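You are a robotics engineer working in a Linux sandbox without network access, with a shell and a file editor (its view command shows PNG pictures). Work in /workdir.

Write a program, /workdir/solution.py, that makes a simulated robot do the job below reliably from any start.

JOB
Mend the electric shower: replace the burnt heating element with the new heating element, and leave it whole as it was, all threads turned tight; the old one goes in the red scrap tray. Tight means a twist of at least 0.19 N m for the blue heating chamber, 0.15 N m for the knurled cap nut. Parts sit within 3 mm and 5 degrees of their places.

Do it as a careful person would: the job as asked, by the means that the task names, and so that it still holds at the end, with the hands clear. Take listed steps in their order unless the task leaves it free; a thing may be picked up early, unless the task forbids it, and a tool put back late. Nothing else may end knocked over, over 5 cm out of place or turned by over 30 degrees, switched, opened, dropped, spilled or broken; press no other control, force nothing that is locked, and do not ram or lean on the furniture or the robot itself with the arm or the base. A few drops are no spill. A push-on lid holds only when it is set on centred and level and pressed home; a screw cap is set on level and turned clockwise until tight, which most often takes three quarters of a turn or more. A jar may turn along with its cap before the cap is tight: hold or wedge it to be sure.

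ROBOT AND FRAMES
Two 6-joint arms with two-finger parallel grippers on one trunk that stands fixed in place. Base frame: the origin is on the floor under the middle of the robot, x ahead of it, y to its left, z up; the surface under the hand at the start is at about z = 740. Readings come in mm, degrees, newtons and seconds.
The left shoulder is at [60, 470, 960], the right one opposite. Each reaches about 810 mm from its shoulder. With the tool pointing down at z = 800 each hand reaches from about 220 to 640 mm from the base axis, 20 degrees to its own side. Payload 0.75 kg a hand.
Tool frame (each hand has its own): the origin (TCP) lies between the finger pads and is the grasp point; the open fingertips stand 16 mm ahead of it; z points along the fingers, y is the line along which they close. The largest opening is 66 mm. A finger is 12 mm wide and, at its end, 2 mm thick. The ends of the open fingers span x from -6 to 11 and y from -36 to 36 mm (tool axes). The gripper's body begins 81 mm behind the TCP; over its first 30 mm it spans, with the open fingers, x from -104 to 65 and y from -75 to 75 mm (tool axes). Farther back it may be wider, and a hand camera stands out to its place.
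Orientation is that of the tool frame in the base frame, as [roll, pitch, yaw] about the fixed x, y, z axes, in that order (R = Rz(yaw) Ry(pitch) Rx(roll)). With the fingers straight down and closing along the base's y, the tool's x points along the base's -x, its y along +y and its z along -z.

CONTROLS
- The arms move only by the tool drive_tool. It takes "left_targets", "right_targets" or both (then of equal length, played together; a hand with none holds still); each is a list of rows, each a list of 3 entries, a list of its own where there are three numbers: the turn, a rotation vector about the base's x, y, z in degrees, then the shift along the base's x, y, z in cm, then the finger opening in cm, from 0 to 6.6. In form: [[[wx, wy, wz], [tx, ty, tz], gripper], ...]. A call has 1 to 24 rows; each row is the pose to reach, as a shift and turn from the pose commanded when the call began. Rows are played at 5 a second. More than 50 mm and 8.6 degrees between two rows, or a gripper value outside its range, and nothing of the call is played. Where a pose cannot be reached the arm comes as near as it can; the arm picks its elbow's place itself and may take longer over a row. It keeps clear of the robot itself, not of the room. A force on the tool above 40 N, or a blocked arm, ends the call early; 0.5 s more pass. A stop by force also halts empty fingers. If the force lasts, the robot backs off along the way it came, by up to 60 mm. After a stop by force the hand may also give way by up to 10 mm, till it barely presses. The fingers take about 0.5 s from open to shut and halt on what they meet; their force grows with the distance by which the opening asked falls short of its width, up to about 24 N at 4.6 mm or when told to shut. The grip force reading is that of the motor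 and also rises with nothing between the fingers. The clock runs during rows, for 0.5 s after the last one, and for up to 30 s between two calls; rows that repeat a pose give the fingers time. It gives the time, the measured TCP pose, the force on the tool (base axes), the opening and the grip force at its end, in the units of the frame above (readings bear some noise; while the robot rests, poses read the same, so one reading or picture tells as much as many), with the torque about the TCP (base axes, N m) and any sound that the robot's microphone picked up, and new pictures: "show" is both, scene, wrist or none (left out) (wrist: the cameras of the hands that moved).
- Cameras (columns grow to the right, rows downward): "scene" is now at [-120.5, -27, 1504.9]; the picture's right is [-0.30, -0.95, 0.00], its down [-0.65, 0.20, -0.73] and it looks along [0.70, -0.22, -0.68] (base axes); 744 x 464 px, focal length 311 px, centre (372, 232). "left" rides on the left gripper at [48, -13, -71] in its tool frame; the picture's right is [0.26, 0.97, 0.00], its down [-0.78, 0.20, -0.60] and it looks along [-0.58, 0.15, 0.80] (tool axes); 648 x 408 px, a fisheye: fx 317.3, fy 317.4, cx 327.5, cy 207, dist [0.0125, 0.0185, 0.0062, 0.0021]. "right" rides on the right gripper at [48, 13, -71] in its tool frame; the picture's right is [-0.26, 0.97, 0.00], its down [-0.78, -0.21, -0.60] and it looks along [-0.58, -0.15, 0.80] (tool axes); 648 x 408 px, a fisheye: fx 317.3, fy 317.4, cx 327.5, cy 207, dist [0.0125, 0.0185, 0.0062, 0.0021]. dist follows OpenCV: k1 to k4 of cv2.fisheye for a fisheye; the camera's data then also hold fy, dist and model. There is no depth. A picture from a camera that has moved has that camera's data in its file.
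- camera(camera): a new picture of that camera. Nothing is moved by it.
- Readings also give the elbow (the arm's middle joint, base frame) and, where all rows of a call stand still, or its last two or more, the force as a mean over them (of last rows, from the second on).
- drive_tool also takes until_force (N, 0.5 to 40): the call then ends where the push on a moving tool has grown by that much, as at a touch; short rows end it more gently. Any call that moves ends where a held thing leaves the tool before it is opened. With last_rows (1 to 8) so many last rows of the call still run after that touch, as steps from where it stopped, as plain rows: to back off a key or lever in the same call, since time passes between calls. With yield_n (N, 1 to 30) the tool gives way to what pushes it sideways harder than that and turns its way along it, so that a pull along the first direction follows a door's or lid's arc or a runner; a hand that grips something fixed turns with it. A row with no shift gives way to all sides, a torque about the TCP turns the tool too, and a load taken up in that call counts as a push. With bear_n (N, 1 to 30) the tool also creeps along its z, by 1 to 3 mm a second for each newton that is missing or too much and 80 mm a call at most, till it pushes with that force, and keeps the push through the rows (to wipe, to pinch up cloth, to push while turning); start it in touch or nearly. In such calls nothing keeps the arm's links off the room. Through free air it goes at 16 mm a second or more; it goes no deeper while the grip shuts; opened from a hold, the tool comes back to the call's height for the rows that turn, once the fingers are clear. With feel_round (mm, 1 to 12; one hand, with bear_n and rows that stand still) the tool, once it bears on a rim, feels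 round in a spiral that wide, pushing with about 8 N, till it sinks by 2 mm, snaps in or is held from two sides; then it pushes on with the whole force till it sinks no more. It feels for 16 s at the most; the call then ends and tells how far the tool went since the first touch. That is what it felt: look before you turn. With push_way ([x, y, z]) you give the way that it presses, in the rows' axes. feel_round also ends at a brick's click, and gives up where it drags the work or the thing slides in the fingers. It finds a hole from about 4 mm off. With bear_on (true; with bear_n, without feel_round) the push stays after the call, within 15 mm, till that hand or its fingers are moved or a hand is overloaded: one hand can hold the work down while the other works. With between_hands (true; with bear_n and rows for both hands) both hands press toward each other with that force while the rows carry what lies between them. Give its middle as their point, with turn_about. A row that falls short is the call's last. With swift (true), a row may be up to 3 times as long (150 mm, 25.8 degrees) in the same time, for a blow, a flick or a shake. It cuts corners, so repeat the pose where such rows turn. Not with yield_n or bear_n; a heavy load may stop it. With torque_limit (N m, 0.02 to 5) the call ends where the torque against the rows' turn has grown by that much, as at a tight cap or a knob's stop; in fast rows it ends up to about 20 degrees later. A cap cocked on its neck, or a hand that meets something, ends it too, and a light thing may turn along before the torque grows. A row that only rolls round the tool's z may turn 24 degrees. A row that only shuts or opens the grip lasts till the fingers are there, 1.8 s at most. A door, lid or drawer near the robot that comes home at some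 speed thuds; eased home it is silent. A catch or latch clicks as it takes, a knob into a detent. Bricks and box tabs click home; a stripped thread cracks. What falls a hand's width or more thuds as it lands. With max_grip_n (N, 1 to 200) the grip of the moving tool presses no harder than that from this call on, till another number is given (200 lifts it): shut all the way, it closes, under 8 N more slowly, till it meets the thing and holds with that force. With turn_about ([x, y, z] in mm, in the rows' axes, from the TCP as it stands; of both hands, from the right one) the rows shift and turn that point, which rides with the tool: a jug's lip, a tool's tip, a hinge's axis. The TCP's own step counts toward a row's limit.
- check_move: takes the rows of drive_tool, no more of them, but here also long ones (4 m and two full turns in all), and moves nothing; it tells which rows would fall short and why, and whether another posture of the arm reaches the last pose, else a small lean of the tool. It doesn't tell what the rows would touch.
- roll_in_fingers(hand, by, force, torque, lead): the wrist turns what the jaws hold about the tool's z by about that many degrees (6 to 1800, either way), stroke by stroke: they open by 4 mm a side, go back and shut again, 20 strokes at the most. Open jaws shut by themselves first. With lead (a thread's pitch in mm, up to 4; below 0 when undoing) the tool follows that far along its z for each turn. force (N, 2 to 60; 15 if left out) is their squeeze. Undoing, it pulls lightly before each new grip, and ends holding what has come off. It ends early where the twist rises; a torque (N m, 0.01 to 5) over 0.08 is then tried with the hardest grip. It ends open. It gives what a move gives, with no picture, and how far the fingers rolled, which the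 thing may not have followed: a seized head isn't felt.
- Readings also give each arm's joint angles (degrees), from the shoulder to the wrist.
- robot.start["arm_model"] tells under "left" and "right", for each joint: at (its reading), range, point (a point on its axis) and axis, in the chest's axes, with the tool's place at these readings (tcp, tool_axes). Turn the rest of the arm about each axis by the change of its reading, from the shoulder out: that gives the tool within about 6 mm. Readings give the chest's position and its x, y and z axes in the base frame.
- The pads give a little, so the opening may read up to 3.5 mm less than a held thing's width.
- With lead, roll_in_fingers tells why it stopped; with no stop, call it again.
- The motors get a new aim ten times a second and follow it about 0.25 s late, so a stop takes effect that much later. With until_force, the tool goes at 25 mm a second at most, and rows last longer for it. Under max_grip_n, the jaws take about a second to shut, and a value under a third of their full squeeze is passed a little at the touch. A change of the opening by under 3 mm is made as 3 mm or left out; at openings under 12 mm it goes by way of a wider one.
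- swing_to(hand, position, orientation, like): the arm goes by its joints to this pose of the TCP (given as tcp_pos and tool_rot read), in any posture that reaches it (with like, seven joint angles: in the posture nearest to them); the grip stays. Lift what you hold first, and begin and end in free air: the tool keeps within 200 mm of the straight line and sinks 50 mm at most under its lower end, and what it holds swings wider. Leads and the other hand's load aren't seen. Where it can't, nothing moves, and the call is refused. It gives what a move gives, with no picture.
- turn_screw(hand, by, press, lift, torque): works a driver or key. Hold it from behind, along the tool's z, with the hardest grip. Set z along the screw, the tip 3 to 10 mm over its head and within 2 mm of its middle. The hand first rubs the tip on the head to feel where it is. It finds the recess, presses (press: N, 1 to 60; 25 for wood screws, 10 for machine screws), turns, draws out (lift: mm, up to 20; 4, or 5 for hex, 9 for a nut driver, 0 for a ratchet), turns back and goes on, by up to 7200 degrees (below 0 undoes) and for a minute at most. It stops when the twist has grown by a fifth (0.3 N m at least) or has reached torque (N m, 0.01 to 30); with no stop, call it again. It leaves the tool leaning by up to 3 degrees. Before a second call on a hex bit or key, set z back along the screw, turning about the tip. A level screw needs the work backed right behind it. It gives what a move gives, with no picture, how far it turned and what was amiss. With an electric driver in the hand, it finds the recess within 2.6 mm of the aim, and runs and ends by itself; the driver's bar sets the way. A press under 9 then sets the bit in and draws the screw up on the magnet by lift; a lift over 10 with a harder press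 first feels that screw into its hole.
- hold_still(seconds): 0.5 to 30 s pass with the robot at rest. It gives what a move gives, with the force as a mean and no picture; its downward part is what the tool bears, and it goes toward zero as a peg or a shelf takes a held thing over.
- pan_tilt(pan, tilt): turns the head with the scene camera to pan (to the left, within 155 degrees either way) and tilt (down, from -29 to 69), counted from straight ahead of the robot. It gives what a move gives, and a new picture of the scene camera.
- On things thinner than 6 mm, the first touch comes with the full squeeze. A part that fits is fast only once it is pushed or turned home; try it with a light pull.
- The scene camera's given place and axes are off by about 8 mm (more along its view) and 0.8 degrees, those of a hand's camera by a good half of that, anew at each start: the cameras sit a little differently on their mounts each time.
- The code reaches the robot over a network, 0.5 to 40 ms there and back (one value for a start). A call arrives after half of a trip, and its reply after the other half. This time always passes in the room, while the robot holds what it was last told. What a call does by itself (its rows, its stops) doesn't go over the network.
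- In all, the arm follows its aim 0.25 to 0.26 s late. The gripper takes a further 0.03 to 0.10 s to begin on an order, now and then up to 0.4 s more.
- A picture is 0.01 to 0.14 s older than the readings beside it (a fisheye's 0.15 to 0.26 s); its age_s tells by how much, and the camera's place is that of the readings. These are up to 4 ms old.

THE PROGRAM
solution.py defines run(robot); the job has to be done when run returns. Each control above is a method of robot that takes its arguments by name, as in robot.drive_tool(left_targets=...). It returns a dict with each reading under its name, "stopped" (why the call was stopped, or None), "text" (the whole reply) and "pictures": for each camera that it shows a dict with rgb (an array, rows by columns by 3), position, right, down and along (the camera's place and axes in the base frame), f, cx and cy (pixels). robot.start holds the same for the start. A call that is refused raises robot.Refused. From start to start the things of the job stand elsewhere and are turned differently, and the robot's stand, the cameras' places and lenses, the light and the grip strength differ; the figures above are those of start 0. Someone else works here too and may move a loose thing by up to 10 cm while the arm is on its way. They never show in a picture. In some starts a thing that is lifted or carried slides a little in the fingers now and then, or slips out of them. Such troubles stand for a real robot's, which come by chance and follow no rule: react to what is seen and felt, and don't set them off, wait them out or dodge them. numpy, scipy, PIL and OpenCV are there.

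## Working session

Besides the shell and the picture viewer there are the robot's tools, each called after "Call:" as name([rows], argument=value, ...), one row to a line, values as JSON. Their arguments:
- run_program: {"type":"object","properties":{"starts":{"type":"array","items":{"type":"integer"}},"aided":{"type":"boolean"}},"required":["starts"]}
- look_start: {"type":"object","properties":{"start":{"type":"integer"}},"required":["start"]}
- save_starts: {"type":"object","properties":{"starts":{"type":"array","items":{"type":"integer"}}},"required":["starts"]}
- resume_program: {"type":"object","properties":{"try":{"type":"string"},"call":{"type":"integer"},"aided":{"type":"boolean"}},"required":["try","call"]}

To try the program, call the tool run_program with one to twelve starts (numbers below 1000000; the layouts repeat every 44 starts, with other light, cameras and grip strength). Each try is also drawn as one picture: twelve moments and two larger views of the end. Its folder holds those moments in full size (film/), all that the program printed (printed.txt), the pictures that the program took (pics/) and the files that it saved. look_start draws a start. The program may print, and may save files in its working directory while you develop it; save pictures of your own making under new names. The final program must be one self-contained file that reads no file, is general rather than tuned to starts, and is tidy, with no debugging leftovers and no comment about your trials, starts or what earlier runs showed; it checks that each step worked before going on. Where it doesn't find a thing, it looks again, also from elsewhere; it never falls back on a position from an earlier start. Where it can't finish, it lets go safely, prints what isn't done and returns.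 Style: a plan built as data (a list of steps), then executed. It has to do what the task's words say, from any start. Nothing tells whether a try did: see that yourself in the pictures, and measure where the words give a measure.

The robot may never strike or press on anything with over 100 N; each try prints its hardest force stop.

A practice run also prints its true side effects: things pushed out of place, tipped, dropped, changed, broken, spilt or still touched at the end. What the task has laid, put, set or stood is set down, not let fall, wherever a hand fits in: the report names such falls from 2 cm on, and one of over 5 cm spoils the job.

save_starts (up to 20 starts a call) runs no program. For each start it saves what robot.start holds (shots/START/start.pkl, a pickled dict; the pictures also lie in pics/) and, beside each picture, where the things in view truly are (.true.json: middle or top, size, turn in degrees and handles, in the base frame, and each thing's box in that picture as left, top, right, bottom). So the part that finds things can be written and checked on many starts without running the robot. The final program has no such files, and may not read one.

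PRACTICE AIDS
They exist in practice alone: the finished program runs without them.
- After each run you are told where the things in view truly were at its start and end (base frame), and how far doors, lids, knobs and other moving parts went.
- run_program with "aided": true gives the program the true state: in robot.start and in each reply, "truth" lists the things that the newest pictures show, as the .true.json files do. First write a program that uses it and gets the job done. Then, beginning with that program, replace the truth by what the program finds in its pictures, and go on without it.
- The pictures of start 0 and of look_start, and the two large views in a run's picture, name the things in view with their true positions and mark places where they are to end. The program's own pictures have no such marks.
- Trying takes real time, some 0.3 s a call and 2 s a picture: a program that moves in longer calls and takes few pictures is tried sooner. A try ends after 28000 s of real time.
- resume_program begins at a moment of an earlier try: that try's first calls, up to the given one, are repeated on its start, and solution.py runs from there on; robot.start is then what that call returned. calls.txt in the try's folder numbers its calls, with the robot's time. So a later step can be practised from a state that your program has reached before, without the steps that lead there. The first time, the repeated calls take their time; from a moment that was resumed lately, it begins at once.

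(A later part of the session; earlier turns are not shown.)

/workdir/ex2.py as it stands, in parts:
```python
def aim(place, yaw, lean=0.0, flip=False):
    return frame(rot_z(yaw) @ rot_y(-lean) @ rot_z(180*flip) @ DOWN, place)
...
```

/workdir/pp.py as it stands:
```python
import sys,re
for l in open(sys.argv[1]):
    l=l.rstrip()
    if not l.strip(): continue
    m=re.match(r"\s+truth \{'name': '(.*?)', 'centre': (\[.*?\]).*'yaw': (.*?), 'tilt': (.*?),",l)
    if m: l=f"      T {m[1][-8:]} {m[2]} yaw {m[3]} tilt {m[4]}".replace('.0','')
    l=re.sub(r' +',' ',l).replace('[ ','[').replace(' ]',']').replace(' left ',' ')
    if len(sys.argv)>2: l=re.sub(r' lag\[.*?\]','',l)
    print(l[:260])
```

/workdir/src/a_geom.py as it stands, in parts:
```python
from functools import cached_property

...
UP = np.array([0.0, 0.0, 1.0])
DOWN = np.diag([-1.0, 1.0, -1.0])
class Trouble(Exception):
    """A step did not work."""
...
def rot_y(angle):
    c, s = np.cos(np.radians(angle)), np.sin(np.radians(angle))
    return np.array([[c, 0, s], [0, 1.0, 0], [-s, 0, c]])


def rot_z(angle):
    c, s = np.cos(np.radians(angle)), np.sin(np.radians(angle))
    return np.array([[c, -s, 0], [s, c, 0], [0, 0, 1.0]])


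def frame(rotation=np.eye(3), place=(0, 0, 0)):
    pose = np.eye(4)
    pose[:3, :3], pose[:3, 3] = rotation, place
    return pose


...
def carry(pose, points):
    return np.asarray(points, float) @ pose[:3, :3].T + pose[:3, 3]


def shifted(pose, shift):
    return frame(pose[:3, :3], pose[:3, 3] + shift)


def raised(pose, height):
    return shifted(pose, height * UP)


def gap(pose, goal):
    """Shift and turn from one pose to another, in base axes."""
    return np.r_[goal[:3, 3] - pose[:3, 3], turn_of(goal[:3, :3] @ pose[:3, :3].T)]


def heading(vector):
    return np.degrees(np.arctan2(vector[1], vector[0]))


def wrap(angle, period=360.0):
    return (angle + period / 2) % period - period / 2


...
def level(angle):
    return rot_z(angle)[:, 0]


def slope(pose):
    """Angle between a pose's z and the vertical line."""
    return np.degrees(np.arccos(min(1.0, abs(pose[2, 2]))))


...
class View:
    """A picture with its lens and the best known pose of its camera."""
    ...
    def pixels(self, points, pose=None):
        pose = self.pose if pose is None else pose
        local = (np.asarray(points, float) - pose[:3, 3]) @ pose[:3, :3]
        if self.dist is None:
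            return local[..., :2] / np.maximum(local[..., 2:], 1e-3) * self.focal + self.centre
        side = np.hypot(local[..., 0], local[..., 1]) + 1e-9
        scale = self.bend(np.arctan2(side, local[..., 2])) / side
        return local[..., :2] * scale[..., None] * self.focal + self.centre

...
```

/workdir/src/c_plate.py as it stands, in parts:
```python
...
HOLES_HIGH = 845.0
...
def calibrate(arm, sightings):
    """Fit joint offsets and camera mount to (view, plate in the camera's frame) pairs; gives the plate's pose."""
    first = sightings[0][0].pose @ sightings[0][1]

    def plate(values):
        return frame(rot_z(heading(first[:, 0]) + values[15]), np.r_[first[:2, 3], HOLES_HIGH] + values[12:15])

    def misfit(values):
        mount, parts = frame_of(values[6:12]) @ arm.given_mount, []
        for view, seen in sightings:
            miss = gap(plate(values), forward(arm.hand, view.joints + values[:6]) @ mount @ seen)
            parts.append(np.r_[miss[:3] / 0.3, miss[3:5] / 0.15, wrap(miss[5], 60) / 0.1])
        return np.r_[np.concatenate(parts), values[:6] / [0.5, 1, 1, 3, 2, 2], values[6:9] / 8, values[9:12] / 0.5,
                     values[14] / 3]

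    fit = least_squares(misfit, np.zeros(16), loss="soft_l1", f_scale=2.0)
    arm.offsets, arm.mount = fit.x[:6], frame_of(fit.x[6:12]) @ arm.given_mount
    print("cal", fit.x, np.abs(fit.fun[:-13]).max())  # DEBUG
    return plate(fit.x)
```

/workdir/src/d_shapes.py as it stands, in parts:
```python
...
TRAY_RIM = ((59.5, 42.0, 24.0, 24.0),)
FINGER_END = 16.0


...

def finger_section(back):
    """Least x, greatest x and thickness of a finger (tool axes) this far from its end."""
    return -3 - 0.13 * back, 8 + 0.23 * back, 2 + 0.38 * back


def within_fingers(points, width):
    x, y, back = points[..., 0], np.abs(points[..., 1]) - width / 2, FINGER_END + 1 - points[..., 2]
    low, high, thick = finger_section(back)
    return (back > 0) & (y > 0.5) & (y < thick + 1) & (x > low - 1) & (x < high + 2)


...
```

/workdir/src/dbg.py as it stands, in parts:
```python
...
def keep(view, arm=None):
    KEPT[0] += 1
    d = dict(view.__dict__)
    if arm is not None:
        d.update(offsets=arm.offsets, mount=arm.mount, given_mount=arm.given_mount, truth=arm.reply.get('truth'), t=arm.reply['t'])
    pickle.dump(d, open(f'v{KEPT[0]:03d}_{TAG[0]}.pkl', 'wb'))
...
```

View /workdir/m1.png

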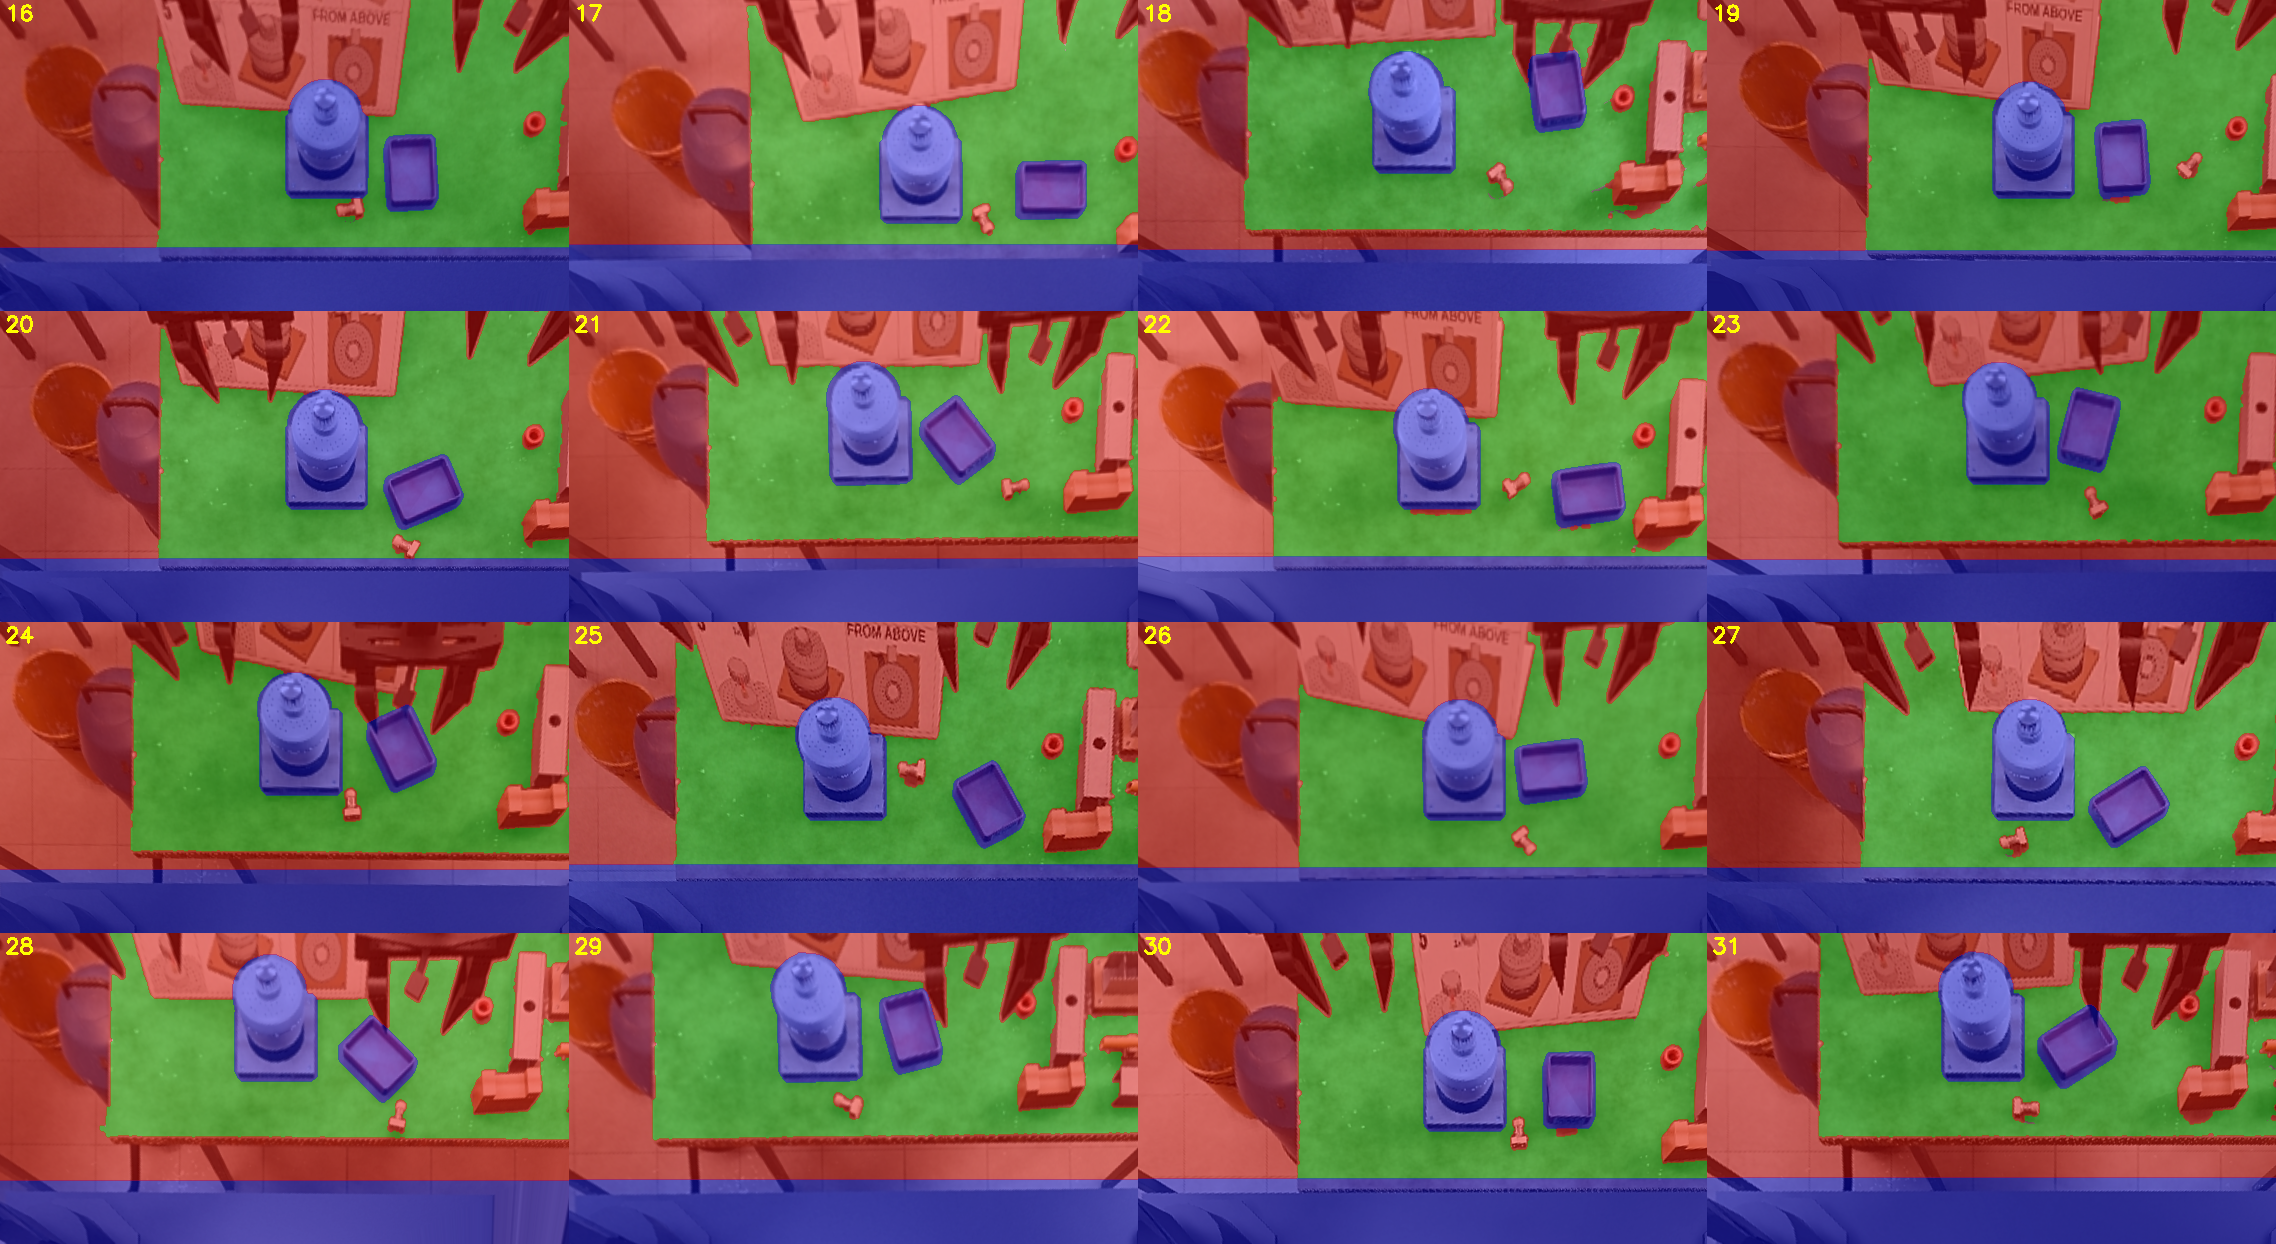

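```bash
cd /workdir && python3 - <<'E'
s=open('src/a_geom.py').read()
s=s.replace('''def slope(pose):''','''def aim(place, yaw, lean=0.0, roll=0.0):
    """Tool pose at a place: pointing down, leaning toward a heading, rolled about its own axis."""
    return frame(rot_z(yaw) @ rot_y(-lean) @ rot_z(roll) @ DOWN, place)


def slope(pose):''')
s=s.replace("np.maximum(local[..., 2:], 1e-3)","np.maximum(local[..., 2:], 1.0)")
open('src/a_geom.py','w').write(s)

s=open('src/c_plate.py').read()
s=s.replace('''        return frame(rot_z(heading(first[:, 0]) + values[15]), np.r_[first[:2, 3], HOLES_HIGH] + values[12:15])''','''        return frame(rot_z(heading(first[:, 0]) + values[14]), np.r_[first[:2, 3] + values[12:14], HOLES_HIGH])''')
s=s.replace('''        return np.r_[np.concatenate(parts), values[:6] / [0.5, 1, 1, 3, 2, 2], values[6:9] / 8, values[9:12] / 0.5,
                     values[14] / 3]
''','''        return np.r_[np.concatenate(parts), values[:6] / [0.5, 1, 1, 3, 2, 2], values[6:9] / 8, values[9:12] / 0.5]
''').replace("np.zeros(16)","np.zeros(15)").replace("fit.fun[:-13]","fit.fun[:-12]")
open('src/c_plate.py','w').write(s)
E
cat > src/b_arm.py <<'E'
# ---------------------------------------------------------------- arms

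SIDE = {"left": -1, "right": 1}
UPPER_ARM, FOREARM, HAND = np.array([60.0, 0.0, 300.0]), 300.0, 199.7
REACH = 599.0
JOINT_LOW = np.array([-170, -100, 14, -170, -100, -168.0])
JOINT_HIGH = np.array([170, 67, 170, 170, 121, 168.0])
# Friction leaves a joint at its command plus one of these, by the way it last moved.
LAG_RISING = np.array([-0.12, 0.30, -0.05, -0.15, -0.15, -0.22])
LAG_FALLING = np.array([0.17, 2.00, 0.70, 0.22, 0.30, 0.18])
LAG_AT_EASE = (LAG_RISING + LAG_FALLING) / 2
STIFFNESS = 7.0  # N m per degree, at shoulder and elbow
OPEN = 66.0
FINGER_END = 16.0


def shoulder(hand):
    return np.array([60.0, -470.0 * SIDE[hand], 960.0])


def forward(hand, joints, jacobian=False):
    """Tool pose at these joint angles; on request also its change per degree of each joint."""
    side, base = SIDE[hand], shoulder(hand)
    waist = rot_z(side * joints[0])
    upper = waist @ rot_y(joints[1])
    fore = upper @ rot_y(joints[2])
    rolled = fore @ rot_z(side * joints[3])
    bent = rolled @ rot_y(joints[4])
    elbow = base + upper @ UPPER_ARM
    wrist = elbow + fore[:, 2] * FOREARM
    pose = frame(bent @ rot_z(side * joints[5]), wrist + bent[:, 2] * HAND)
    if not jacobian:
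        return pose
    axes = np.array([side * UP, waist[:, 1], waist[:, 1], side * fore[:, 2], rolled[:, 1], side * bent[:, 2]])
    levers = pose[:3, 3] - np.array([base, base, elbow, wrist, wrist, wrist])
    return pose, np.vstack([np.radians(np.cross(axes, levers)).T, axes.T])


def inverse(hand, pose, near=None):
    """Joint angles for a tool pose (elbow up, wrist unflipped), or None if it is out of reach."""
    side = SIDE[hand]
    wrist = pose[:3, 3] - pose[:3, 2] * HAND - shoulder(hand)
    span, upper = norm(wrist), norm(UPPER_ARM)
    if not 150 < span < upper + FOREARM - 0.5:
        return None
    crook = np.degrees(np.arctan2(UPPER_ARM[0], UPPER_ARM[2]))
    at_shoulder = np.degrees(np.arccos((upper ** 2 + span ** 2 - FOREARM ** 2) / (2 * upper * span)))
    at_elbow = np.degrees(np.arccos((span ** 2 - upper ** 2 - FOREARM ** 2) / (2 * upper * FOREARM)))
    lift, bend = np.degrees(np.arccos(wrist[2] / span)) - at_shoulder - crook, at_elbow + crook
    rest = (rot_z(heading(wrist)) @ rot_y(lift + bend)).T @ pose[:3, :3]
    joints = np.array([side * heading(wrist), lift, bend, side * heading(rest[:, 2]),
                       np.degrees(np.arccos(np.clip(rest[2, 2], -1, 1))),
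                       side * np.degrees(np.arctan2(rest[2, 1], -rest[2, 0]))])
    return joints if near is None else near + wrap(joints - near)


def strain(joints):
    """How awkward a posture is; infinite at full stretch, near a joint's end or with a straight wrist."""
    roll, bend, spin = np.abs(joints[3:])
    if joints[2] < 31 or roll > 110 or not 20 < bend < 116 or spin > 163:
        return np.inf
    return 0.3 * max(0, 55 - joints[2]) + 0.3 * max(0, 50 - bend) + 0.05 * roll + 0.02 * spin


def finger_section(back):
    """Least x, greatest x and thickness of a finger (tool axes) this far from its end."""
    return -3 - 0.13 * back, 8 + 0.23 * back, 2 + 0.38 * back


@lru_cache
def hand_points(opening):
    """Points on the hand (tool frame), each with the room that it needs; the finger ends come first."""
    points = []
    for back in (0, 8, 16, 28, 42, 58, 76, 97):
        low, high, thick = finger_section(back)
        points += [(x, side * (opening / 2 + y), FINGER_END - back, 1.5 + back / 40)
                   for x in (low, high) for y in (0, thick) for side in (-1, 1)]
    points += [(x, y, z, 4) for x in (-25, 25) for y in range(-75, 76, 25) for z in (-81, -111)]
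    points += [(x, y, z, 4) for x, z in ((64, -60), (40, -75), (65, -100), (-65, -83), (-104, -83), (-104, -130))
               for y in (-24, 0, 24)]
    return np.array(points + [(0, 0, -140, 40), (0, 0, -HAND, 45)], float)


class Arm:
    """One arm: its readings, its calibration, and moves that make up for joint friction."""

    def __init__(self, robot, hand):
        self.robot, self.hand = robot, hand
        self.offsets, self.calibrated = np.zeros(6), False
        self.take(robot.start)
        self.given_mount = inv(forward(hand, self.joints)) @ View(robot.start["pictures"][hand]).given
        self.mount = self.given_mount
        self.command = self.joints - LAG_AT_EASE
        self.opening, self.load = OPEN, None

    def take(self, reply):
        """Keep a reply's readings; the tool pose refines the coarsely rounded joint angles."""
        self.stopped, self.text = reply["stopped"], reply["text"]
        self.reply = reply  # DEBUG
        read = lambda name: np.array(reply[f"{self.hand}_{name}"], float)
        joints = np.delete(read("joint angles"), 2)
        pose, jacobian = forward(self.hand, joints, True)
        tool = frame(Rotation.from_euler("xyz", read("tool_rot"), degrees=True).as_matrix(), read("tcp_pos"))
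        weights = np.repeat([0.4, 0.7], 3)
        self.joints = joints + np.linalg.lstsq(np.vstack([jacobian * weights[:, None], np.eye(6)]),
                                               np.r_[gap(pose, tool) * weights, np.zeros(6)], rcond=None)[0]
        self.force, self.torque, self.width = read("force"), read("ft_torque"), float(read("grip_width"))

    def pose_at(self, joints):
        return forward(self.hand, joints + self.offsets)

    @property
    def pose(self):
        return self.pose_at(self.joints)

    def solve(self, pose, near=None):
        """Joint readings at which the tool truly has this pose, or None."""
        joints = inverse(self.hand, pose, None if near is None else near + self.offsets)
        if joints is None:
            return None
        joints = joints - self.offsets
        return joints if (joints > JOINT_LOW).all() and (joints < JOINT_HIGH).all() else None

    def facing(self, place, roll=0.0, lean=0.0):
        """Tool pose at a place, leaning outward and rolled as seen from the shoulder."""
        return aim(place, heading(np.asarray(place) - shoulder(self.hand)), lean, roll)

    def wound(self, place, angle):
        """Tool pose at a place, pointing down, with the last joint at this reading."""
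        return self.facing(place, -SIDE[self.hand] * (angle + self.offsets[5]))

    def within_reach(self, pose):
        """The pose, drawn in toward the shoulder as far as it must be."""
        wrist = pose[:3, 3] - pose[:3, 2] * HAND - shoulder(self.hand)
        excess = norm(wrist[:2]) - np.sqrt(REACH ** 2 - wrist[2] ** 2)
        return shifted(pose, -max(0.0, excess) * level(heading(wrist)))

    def body(self, joints, opening):
        """Points on hand and forearm (base frame), and the room that each needs."""
        tool, points = self.pose_at(joints), hand_points(opening)
        wrist = carry(tool, points[-1, :3])
        forearm = rot_z(SIDE[self.hand] * joints[0]) @ rot_y(joints[1] + joints[2])[:, 2]
        return (np.vstack([carry(tool, points[:, :3]), wrist - np.outer([60, 120, 180], forearm)]),
                np.r_[points[:, 3], 35, 35, 35])

    def play(self, commands, opening=None, **options):
        """Send commanded joint angles as rows."""
        if opening is not None:
            self.opening = float(np.clip(opening, 0, OPEN))
        for first in range(0, len(commands), 24):
            part, start = commands[first:first + 24], forward(self.hand, self.command)
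            steps = [gap(start, forward(self.hand, joints)) for joints in part]
            rows = [[step[3:].tolist(), (step[:3] / 10).tolist(), self.opening / 10] for step in steps]
            self.take(self.robot.drive_tool(**{f"{self.hand}_targets": rows}, **options))
            self.command = part[-1].copy()
            if self.stopped or "bear_n" in options:
                self.command = self.joints - (0 if "measured one" in self.text else LAG_AT_EASE)
            trace(self, len(part), options)  # DEBUG
            if self.stopped:
                break

    def with_slack(self, path):
        """Commands under which the joints follow a path in spite of their friction."""
        commands, last, command = [], self.joints, self.command
        for joints in path:
            moves = np.abs(joints - last) > 0.04
            command = np.where(moves, joints - np.where(joints > last, LAG_RISING, LAG_FALLING), command)
            last = np.where(moves, joints, last)
            commands.append(command)
        return commands

    def paced(self, commands, step=45.0, swing=8.0):
        """The same commands with rows put in between wherever a step is too long."""
        rows, last = [], self.command
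        for command in commands:
            change = gap(forward(self.hand, last), forward(self.hand, command))
            count = int(max(norm(change[:3]) / step, norm(change[3:]) / swing)) + 1
            rows += [last + (command - last) * (i + 1) / count for i in range(count)]
            last = command
        return rows

    def line(self, goal, step):
        """Joint angles that take the tool along the straight line to a goal."""
        start, end, path = self.pose[:3, 3], self.solve(goal), []
        if end is not None:
            count = int(max(norm(goal[:3, 3] - start) / step, np.abs(end - self.joints).max() / 7.5)) + 1
            for share in np.arange(1, count + 1) / count:
                joints = self.joints + (end - self.joints) * share
                path.append(self.solve(frame(self.pose_at(joints)[:3, :3], start + (goal[:3, 3] - start) * share), joints))
        if end is None or any(joints is None for joints in path):
            raise Trouble(f"the {self.hand} arm cannot reach {goal[:3, 3].round()}")
        return path

    def upward(self, joints, height):
        """Joint angles that raise the tool from a posture to a height, as straight as reach allows."""
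        pose, path = self.pose_at(joints), [joints]
        rise = height - pose[2, 3]
        for lift in np.linspace(0, rise, int(rise / 25) + 2)[1:] if rise > 1 else ():
            higher = self.solve(self.within_reach(raised(pose, lift)), path[-1])
            if higher is None or higher[4] < 15:
                break
            path.append(higher)
        return path

    def across(self, start, end):
        """Joint angles in even steps from one posture to another."""
        count = int(max(norm(self.pose_at(end)[:3, 3] - self.pose_at(start)[:3, 3]) / 32,
                        np.abs(end - start).max() / 7)) + 1
        return list(np.linspace(start, end, count + 1))

    def follow(self, path, free=True, **options):
        """Run along joint angles. In free air, learn where each joint now stands in its slack."""
        before = self.joints
        rows = self.paced(self.with_slack(path))
        self.play(rows + rows[-1:], **options)
        if free and not self.stopped:
            last = path[-1] - ([before] + path)[max(0, len(path) - 3)]
            lag = np.clip(self.joints - self.command, LAG_RISING, LAG_FALLING)
            moved = (np.abs(self.joints - before) > 0.08) & (np.abs(last) > 0.04)
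            self.command = self.joints - np.where(moved, np.where(last > 0, LAG_RISING, LAG_FALLING), lag)

    def move(self, goal, step=35.0, **options):
        self.follow(self.line(goal, step), **options)

    def settle(self, goal, sideways=0.9, upright=1.5, tries=6):
        """Correct the pose until the tool stands at the goal; the last sideways bit is the wrist's."""
        for _ in range(tries):
            miss = gap(self.pose, goal)
            if abs(miss[2]) > upright or norm(miss[:2]) > 2.5 or norm(miss[3:]) > 0.9:
                self.move(goal)
            elif norm(miss[:2]) > sideways:
                jacobian = forward(self.hand, self.joints + self.offsets, True)[1]
                nudge = np.linalg.lstsq(jacobian[np.ix_([0, 1, 5], [3, 4, 5])], miss[[0, 1, 5]], rcond=0.02)[0]
                self.follow([self.joints + np.r_[0, 0, 0, nudge]])
            else:
                break

    def relax(self):
        """Bring the commands to the middle of the joints' slack, so that nothing creeps or presses."""
        self.play([self.joints - LAG_AT_EASE])

    def touch(self, goal, due, force=5.0):
        """Go slowly to a pose; tells whether something stopped the tool. A stop well over `due` is tried again."""
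        height = np.inf
        for _ in range(3):
            self.follow(self.line(goal, 2.5), free=False, until_force=force)
            if not self.stopped or self.pose[2, 3] < due + 2.5 or self.pose[2, 3] > height - 0.7:
                break
            height = self.pose[2, 3]
        return bool(self.stopped)

    def lean_on(self, force):
        """Change of the commands that presses the tool straight down with this force."""
        levers = np.degrees(forward(self.hand, self.joints, True)[1][2]) / 1000
        return -force * levers / STIFFNESS * [0, 1, 1, 0, 0, 0]

    def bear(self, force):
        """Press straight down on what the tool touches."""
        self.play([np.where([0, 1, 0, 0, 0, 0], self.joints - LAG_RISING, self.command) + self.lean_on(0.6 * force)])
        for _ in range(5):
            if self.stopped or self.force[2] > force - 2:
                break
            self.play([self.command + self.lean_on(min(force - self.force[2], 10))])

    def roll(self, angle, step=22.0, sink=0.0, **options):
        """Turn the last joint to a reading, while the command sinks by some millimetres."""
        sinking = np.array([0, -sink / forward(self.hand, self.joints, True)[1][2, 1], 0, 0, 0, 0])
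        change = np.r_[sinking[:5], angle - self.command[5]]
        count = int(abs(change[5]) / step) + 1
        self.play([self.command + change * (i + 1) / count for i in range(count)], **options)

    def grip(self, opening):
        """Set the fingers with the arm at rest; gives the width that they stop at."""
        if opening != self.opening:
            self.play([self.command] * 2, opening)
        return self.width

    def look(self):
        """A picture from the hand, taken at rest."""
        for _ in range(3):
            before = self.pose
            self.play([self.command])
            if norm(gap(before, self.pose)[:3]) < 0.7:
                break
        view = View(self.robot.camera(camera=self.hand)["pictures"][self.hand], self.pose @ self.mount)
        view.joints, view.tool, view.width = self.joints, self.pose, self.width
        keep(view, self)  # DEBUG
        return view


E
python3 - <<'E'
s=open('/workdir/src/d_shapes.py').read()
a=s.index('def finger_section'); b=s.index('def within_fingers')
s=s[:a]+s[b:]
s=s.replace('FINGER_END = 16.0\n','')
open('/workdir/src/d_shapes.py','w').write(s)
s=open('/workdir/src/a_geom.py').read()
s=s.replace('from functools import cached_property','from collections import namedtuple\nfrom functools import cached_property, lru_cache')
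open('/workdir/src/a_geom.py','w').write(s)
E
python3 pp.py runs/015_start4/printed.txt x | sed -n '76,150p' | cut -c1-170; python3 pp.py runs/012_start4/printed.txt x | sed -n '1,30p' | cut -c1-170
```

```text
 touch 886.0 t=580.2 p[422.06 146.36 886.78] tilt[-0.23 0.11] yaw-41.9 F[2.8 -1.7 -1.1] T[0.05 -0.01 0.] w42.0 29.3
 touch 883.0 t=581.2 p[422.22 147.26 884.76] tilt[0.21 0.03] yaw-41.9 F[3. -2.9 -0.6] T[0.02 0.05 0.02] w42.0 29.1
 touch 880.0 t=582.3 p[421.35 147.28 878.71] tilt[-0.25 0.02] yaw-41.6 F[-1.2 0.8 -1.5] T[-0.04 -0.01 -0.05] w42.0 29.3
 touch 877.0 t=583.2 p[421.23 148.03 875.15] tilt[-0.44 0.45] yaw-41.9 F[0.6 0.2 -0.1] T[0.05 0.07 0.02] w42.0 28.9
 touch 874.0 t=584.1 p[421.39 146.46 875.37] tilt[-0.22 0.13] yaw-41.9 F[2.9 -2.8 -1.] T[0. -0.01 -0.01] w42.0 28.9
 touch 871.0 t=585.2 p[422.08 146.65 870.4] tilt[-0.2 0.34] yaw-41.9 F[-0.6 -0.4 1.] T[0.04 0.07 0.02] w42.0 29.3
 touch 868.0 t=586.2 p[421.46 146.18 868.07] tilt[-0.14 0.05] yaw-41.9 F[1.3 -1.6 -1.6] T[0.02 0.01 0.01] w42.0 28.6
 touch 865.0 t=587.1 p[422.5 147.55 864.99] tilt[-0.07 0.33] yaw-41.9 F[-0.8 0. 0.5] T[0. -0.01 -0.01] w42.0 28.9
 touch 862.0 t=588.0 p[422.51 146.73 862.45] tilt[-0.01 0.27] yaw-41.8 F[0.3 1.6 7.2] T[0.04 -0.08 0.03] w42.0 28.9
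 T ay plate [426, 145, 839] yaw -90 tilt 0
 T ay plate [425, 145, 840] yaw -91 tilt 0
STATE plateon call 477
at t=604.2 p[289.14 259.76 759.04] tilt[-0.09 0.39] yaw107.2 F[-0.4 0.4 -1.] T[-0.07 -0.01 0.02] w51.9 0.0
grip t=605.3 p[289.56 259.24 759.1] tilt[0.06 0.25] yaw106.9 F[-0.2 -0.2 0.6] T[-0.07 -0.04 0.] w33.8 29.3
 T cap nut [292, 259, 903] yaw 3 tilt 1
over t=612.1 p[421.52 147.01 890.79] tilt[-0.44 0.37] yaw108.3 F[0.5 -0.7 0.3] T[-0.07 -0.04 0.02] w33.8 28.7
 T cap nut [424, 146, 882] yaw 4 tilt 0
 touch 890.0 t=613.8 p[420.88 148.76 891.06] tilt[0.03 0.31] yaw108.6 F[2.8 -2.1 -1.3] T[0.02 0.03 0.] w33.8 29.2
 touch 888.5 t=614.7 p[420.99 147.7 889.07] tilt[-0.05 0.05] yaw108.1 F[-1.3 1.9 0.4] T[0.05 0.07 0.05] w33.8 28.5
 touch 887.0 t=615.6 p[420.79 147.7 886.68] tilt[-0.25 0.18] yaw108.4 F[-2.2 1. 0.3] T[0.01 0.07 0.02] w33.8 29.2
 touch 885.5 t=616.5 p[420.97 147.63 886.69] tilt[-0.21 0.17] yaw108.4 F[-2.3 1.5 0.1] T[0.03 0.03 0.03] w33.8 28.4
 touch 884.0 t=617.4 p[421.62 146.95 885.65] tilt[-0.01 -0.18] yaw108.4 F[-0.1 -0.5 9.4] T[0.2 0.17 -0.01] w33.8 28.7
 T cap nut [425, 145, 877] yaw 4 tilt 0
STATE nuton call 500
stroke 0 J6=-160 t=622.2 p[421.21 146.99 884.24] tilt[-0.06 -0.52] yaw160.7 F[2.9 -2.1 4.1] T[0.05 0.12 0.05] w33.8 29.1
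 T cap nut [425, 145, 875] yaw 56 tilt 0
regrip t=631.4 p[421.59 147.17 882.84] tilt[-0.03 0.46] yaw108.3 F[0.2 -0.4 -0.9] T[0.14 0.1 0.03] w34.6 29.8
stroke 1 J6=-159 t=636.1 p[421.3 146.68 882.08] tilt[-0.15 0.42] yaw160.7 F[0.7 -0.1 -0.2] T[-0.06 -0.05 0.04] w34.4 29.5
 T cap nut [425, 145, 874] yaw 110 tilt 0
regrip t=645.4 p[422.06 145.18 883.38] tilt[0.26 -0.3] yaw108.0 F[2.2 -0.3 0.] T[-0.07 0.18 -0.01] w34.6 29.0
stroke 2 J6=-159 t=650.1 p[423.45 145.77 882.47] tilt[0.49 -0.23] yaw160.9 F[2.2 -2.6 -1.5] T[-0.05 0.05 0.01] w34.4 28.8
 T cap nut [425, 145, 873] yaw 166 tilt 0
regrip t=658.0 p[421.97 145.93 882.56] tilt[0.21 -0.11] yaw107.9 F[0.7 -1.9 0.7] T[-0.05 0.12 -0.02] w34.9 28.8
stroke 3 J6=-159 t=662.7 p[422.28 146.44 881.43] tilt[0.1 -0.03] yaw160.8 F[2.5 -2.4 -1.4] T[0.07 -0.01 0.01] w34.9 29.3
 T cap nut [425, 145, 872] yaw -141 tilt 0
regrip t=670.1 p[421.77 146.95 881.2] tilt[0.09 -0.02] yaw108.1 F[1.3 -1.6 0.3] T[-0.08 -0.1 0.05] w34.2 28.6
stroke 4 J6=-159 t=674.8 p[421.6 146.7 880.13] tilt[0. 0.17] yaw160.6 F[1.2 -1. -0.9] T[0. 0.02 0.04] w34.0 29.3
 T cap nut [425, 145, 870] yaw -89 tilt 0
regrip t=682.7 p[421.7 146.39 880.24] tilt[0.08 0.03] yaw108.2 F[0.3 -0.8 1.] T[0.03 0.08 -0.03] w34.0 28.2
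stroke 5 J6=-160 t=687.5 p[421.6 146.48 879.] tilt[-0.14 0.15] yaw160.6 F[2.3 -1.4 -2.6] T[0.15 -0.06 0.03] w34.0 28.0
 T cap nut [425, 145, 869] yaw -37 tilt 0
regrip t=694.9 p[421.67 147.1 879.4] tilt[0.19 0.28] yaw108.3 F[-0.8 0.7 0.] T[-0.12 0.15 0.02] w34.9 29.0
stroke 6 J6=-160 t=699.6 p[421.19 146.88 878.19] tilt[-0.1 0.12] yaw160.6 F[0.6 -0.8 -1.1] T[-0.02 -0.03 0.04] w34.9 28.6
 T cap nut [425, 145, 868] yaw 16 tilt 0
regrip t=707.0 p[421.46 146.87 879.09] tilt[0.04 0.27] yaw108.3 F[-0.8 -0.2 -0.3] T[-0.13 0.09 -0.02] w34.9 28.8
stroke 7 J6=120 t=708.2 p[421.29 145.57 878.86] tilt[0.27 0.19] yaw80.2 F[2.8 -2.9 0.2] T[0.06 0.21 -0.1] w34.2 26.8 stopped in row 4 (left hand): the torque grew by the 
 stopped in row 4 (left hand): the torque grew by the amount asked; the commanded pose is now the measured one
 T cap nut [425, 145, 868] yaw 2 tilt 0
 tighten J6=119.2 t=709.1 p[421.29 145.58 878.86] tilt[0.22 0.14] yaw79.1 F[1.2 -1. -0.5] T[0. 0.06 0.09] w34.2 26.3
 tighten J6=116.3 t=710.1 p[421.29 145.6 878.91] tilt[0.19 0.14] yaw76.2 F[0.1 -0.4 0.1] T[-0.01 -0.09 0.15] w34.2 27.2
 tighten J6=113.5 t=711.0 p[421.36 145.68 878.9] tilt[0.14 0.08] yaw73.5 F[0.9 -1.4 0.3] T[-0.02 -0.06 0.19] w34.2 26.5
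 tighten J6=110.7 t=711.9 p[421.37 145.9 878.88] tilt[0.04 0.03] yaw70.8 F[0.6 -2.1 -0.3] T[-0.06 -0.06 0.27] w34.2 27.1
 tighten J6=107.8 t=712.8 p[421.45 146.14 878.96] tilt[-0.02 -0.02] yaw68.0 F[1.1 -0.8 -0.3] T[-0.02 -0.06 0.26] w34.2 27.2
 tighten J6=105.2 t=713.8 p[421.59 146.27 878.97] tilt[0.1 0.1] yaw65.3 F[-1. -1.4 -0.1] T[-0.04 -0.13 0.31] w34.2 27.1
 tighten J6=102.9 t=714.7 p[421.74 146.35 878.97] tilt[0.06 0.05] yaw63.1 F[1.3 -1.4 2.9] T[0.08 0.16 0.35] w34.2 27.2
 tighten J6=99.9 t=715.6 p[421.51 146.15 878.98] tilt[0.11 0.1] yaw60.0 F[-0.3 -0.7 0.3] T[-0.06 -0.1 0.4] w34.4 27.4
 T cap nut [425, 145, 868] yaw -13 tilt 0
 ease t=716.5 p[421.49 146.13 878.98] tilt[0.07 0.06] yaw59.9 F[0.8 -1.4 -0.1] T[-0.07 -0.05 -0.05] w34.2 26.8
 T cap nut [425, 145, 868] yaw -13 tilt 0
{'drive_tool': [227, 775.6800000000001], 'camera': [19, 37.42]} 1798306893.3681204
cal [-0. 0.1 -0.23 -0.45 1.53 2.04 -1.67 -1.8 0.35 -0.02 -0.52 -0.11 -2.56 3.17 -0.13 2.08] 0.7262086050999983
[421.55 146.62 844.87 0. 0. 0.23]
STATE cal call 22
at t=39.9 p[421.69 146.99 876.66] tilt[-0.14 0.07] yaw167.9 F[-0.2 0.3 0.6] T[0.06 0.07 0.01] w52.1 0.1
grip t=41.5 p[421.8 146.61 876.66] tilt[-0.02 0.07] yaw167.9 F[-0.8 1.3 1.4] T[-0.08 -0.12 0.03] w34.0 29.7
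 break t=42.5 p[421.82 146.62 876.66] tilt[-0.02 0.06] yaw169.5 F[-1.1 1.5 1.1] T[-0.17 -0.07 -0.11] w34.0 29.5
 break t=43.4 p[421.81 146.62 876.66] tilt[-0.03 0.05] yaw172.7 F[-1.5 1.4 2.6] T[-0.1 -0.05 -0.15] w34.0 28.7
 break t=44.3 p[421.91 146.63 876.66] tilt[-0.01 0.06] yaw175.6 F[-1.7 1.3 3.5] T[0. -0.05 -0.13] w34.0 28.9
 break t=45.2 p[421.88 146.66 876.7] tilt[-0.05 0.07] yaw179.2 F[-1.5 1.1 2.1] T[-0.2 -0.14 -0.05] w34.0 28.5
rolled t=48.8 p[421.86 146.49 877.76] tilt[-0.05 0.09] yaw107.3 F[-1.8 2.3 4.9] T[-0.09 0.03 0.] w34.0 28.9
pull t=50.1 p[421.34 146.83 878.68] tilt[-0.28 0.29] yaw107.5 F[6. -5.5 -20.3] T[0.02 -0.02 -0.01] w33.8 29.6
 T cap nut [425, 145, 869] yaw -150 tilt 0
at t=56.5 p[421.83 146.69 879.35] tilt[-0.1 0.11] yaw168.4 F[1.4 0. -1.4] T[0.04 0.04 0.01] w51.9 0.1
grip t=57.6 p[422.33 146.4 881.02] tilt[0.01 -0.2] yaw168.5 F[1. -1. -1.] T[0.09 -0.07 0.01] w34.4 28.9
rolled t=61.1 p[421.98 146.03 882.28] tilt[-0.17 -0.26] yaw108.5 F[0.2 -1.1 -0.1] T[0.04 -0.01 -0.01] w34.4 28.8
pull t=62.5 p[421.45 146.36 883.26] tilt[-0.36 -0.12] yaw108.5 F[3.8 -2.7 -17.1] T[-0.11 -0.04 0.02] w34.4 28.8
 T cap nut [425, 145, 870] yaw 151 tilt 0
at t=70.6 p[422.39 146.74 880.88] tilt[0.13 0.33] yaw168.6 F[-3.5 2.6 -0.1] T[-0.05 -0.03 -0.02] w52.5 0.0
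grip t=72.2 p[422.29 146.61 881.01] tilt[0.15 0.38] yaw168.6 F[-2. 2.7 -0.7] T[0.06 -0.05 0.] w34.4 29.4
rolled t=75.8 p[421.8 145.86 881.91] tilt[-0.18 0.49] yaw108.3 F[-1. 1.8 1.1] T[0. 0.26 -0.03] w34.2 28.9
pull t=77.1 p[421.4 146.65 883.66] tilt[-0.45 0.86] yaw108.3 F[3.3 -1.9 -16.2] T[-0.13 -0.01 -0.01] w34.2 28.4
 T cap nut [425, 145, 872] yaw 92 tilt 0
at t=85.2 p[422.18 146.7 881.26] tilt[0.34 -0.03] yaw167.9 F[2.2 -2.1 0.2] T[0.06 0.03 0.] w52.3 0.0
grip t=86.4 p[422.05 146.55 881.22] tilt[0.23 -0.25] yaw167.9 F[0.8 -1.2 0.5] T[0.21 0.05 0.04] w33.8 28.7
rolled t=89.9 p[421.57 146.41 882.23] tilt[0.55 -0.19] yaw107.3 F[2.1 -1.4 0.] T[0.11 -0.01 -0.03] w33.8 29.6
pull t=91.2 p[421.17 146.45 882.54] tilt[0.34 -0.22] yaw107.5 F[7.3 -5.1 -15.4] T[-0.08 -0.03 -0.02] w33.8 28.7
 T cap nut [425, 145, 873] yaw 32 tilt 0
at t=98.4 p[421.25 147.08 881.67] tilt[-0.07 0.] yaw167.9 F[-0.8 0.7 1.1] T[0.04 -0.01 -0.02] w51.9 0.0
grip t=99.5 p[421.26 146.85 881.78] tilt[-0.15 0.08] yaw167.9 F[-3.1 2.2 -0.3] T[-0.06 -0.1 0.] w33.8 28.8
rolled t=103.0 p[421.99 146.95 882.88] tilt[-0.96 0.41] yaw107.5 F[-4. 3.9 8.5] T[0. 0.11 -0.05] w33.8 28.6
```

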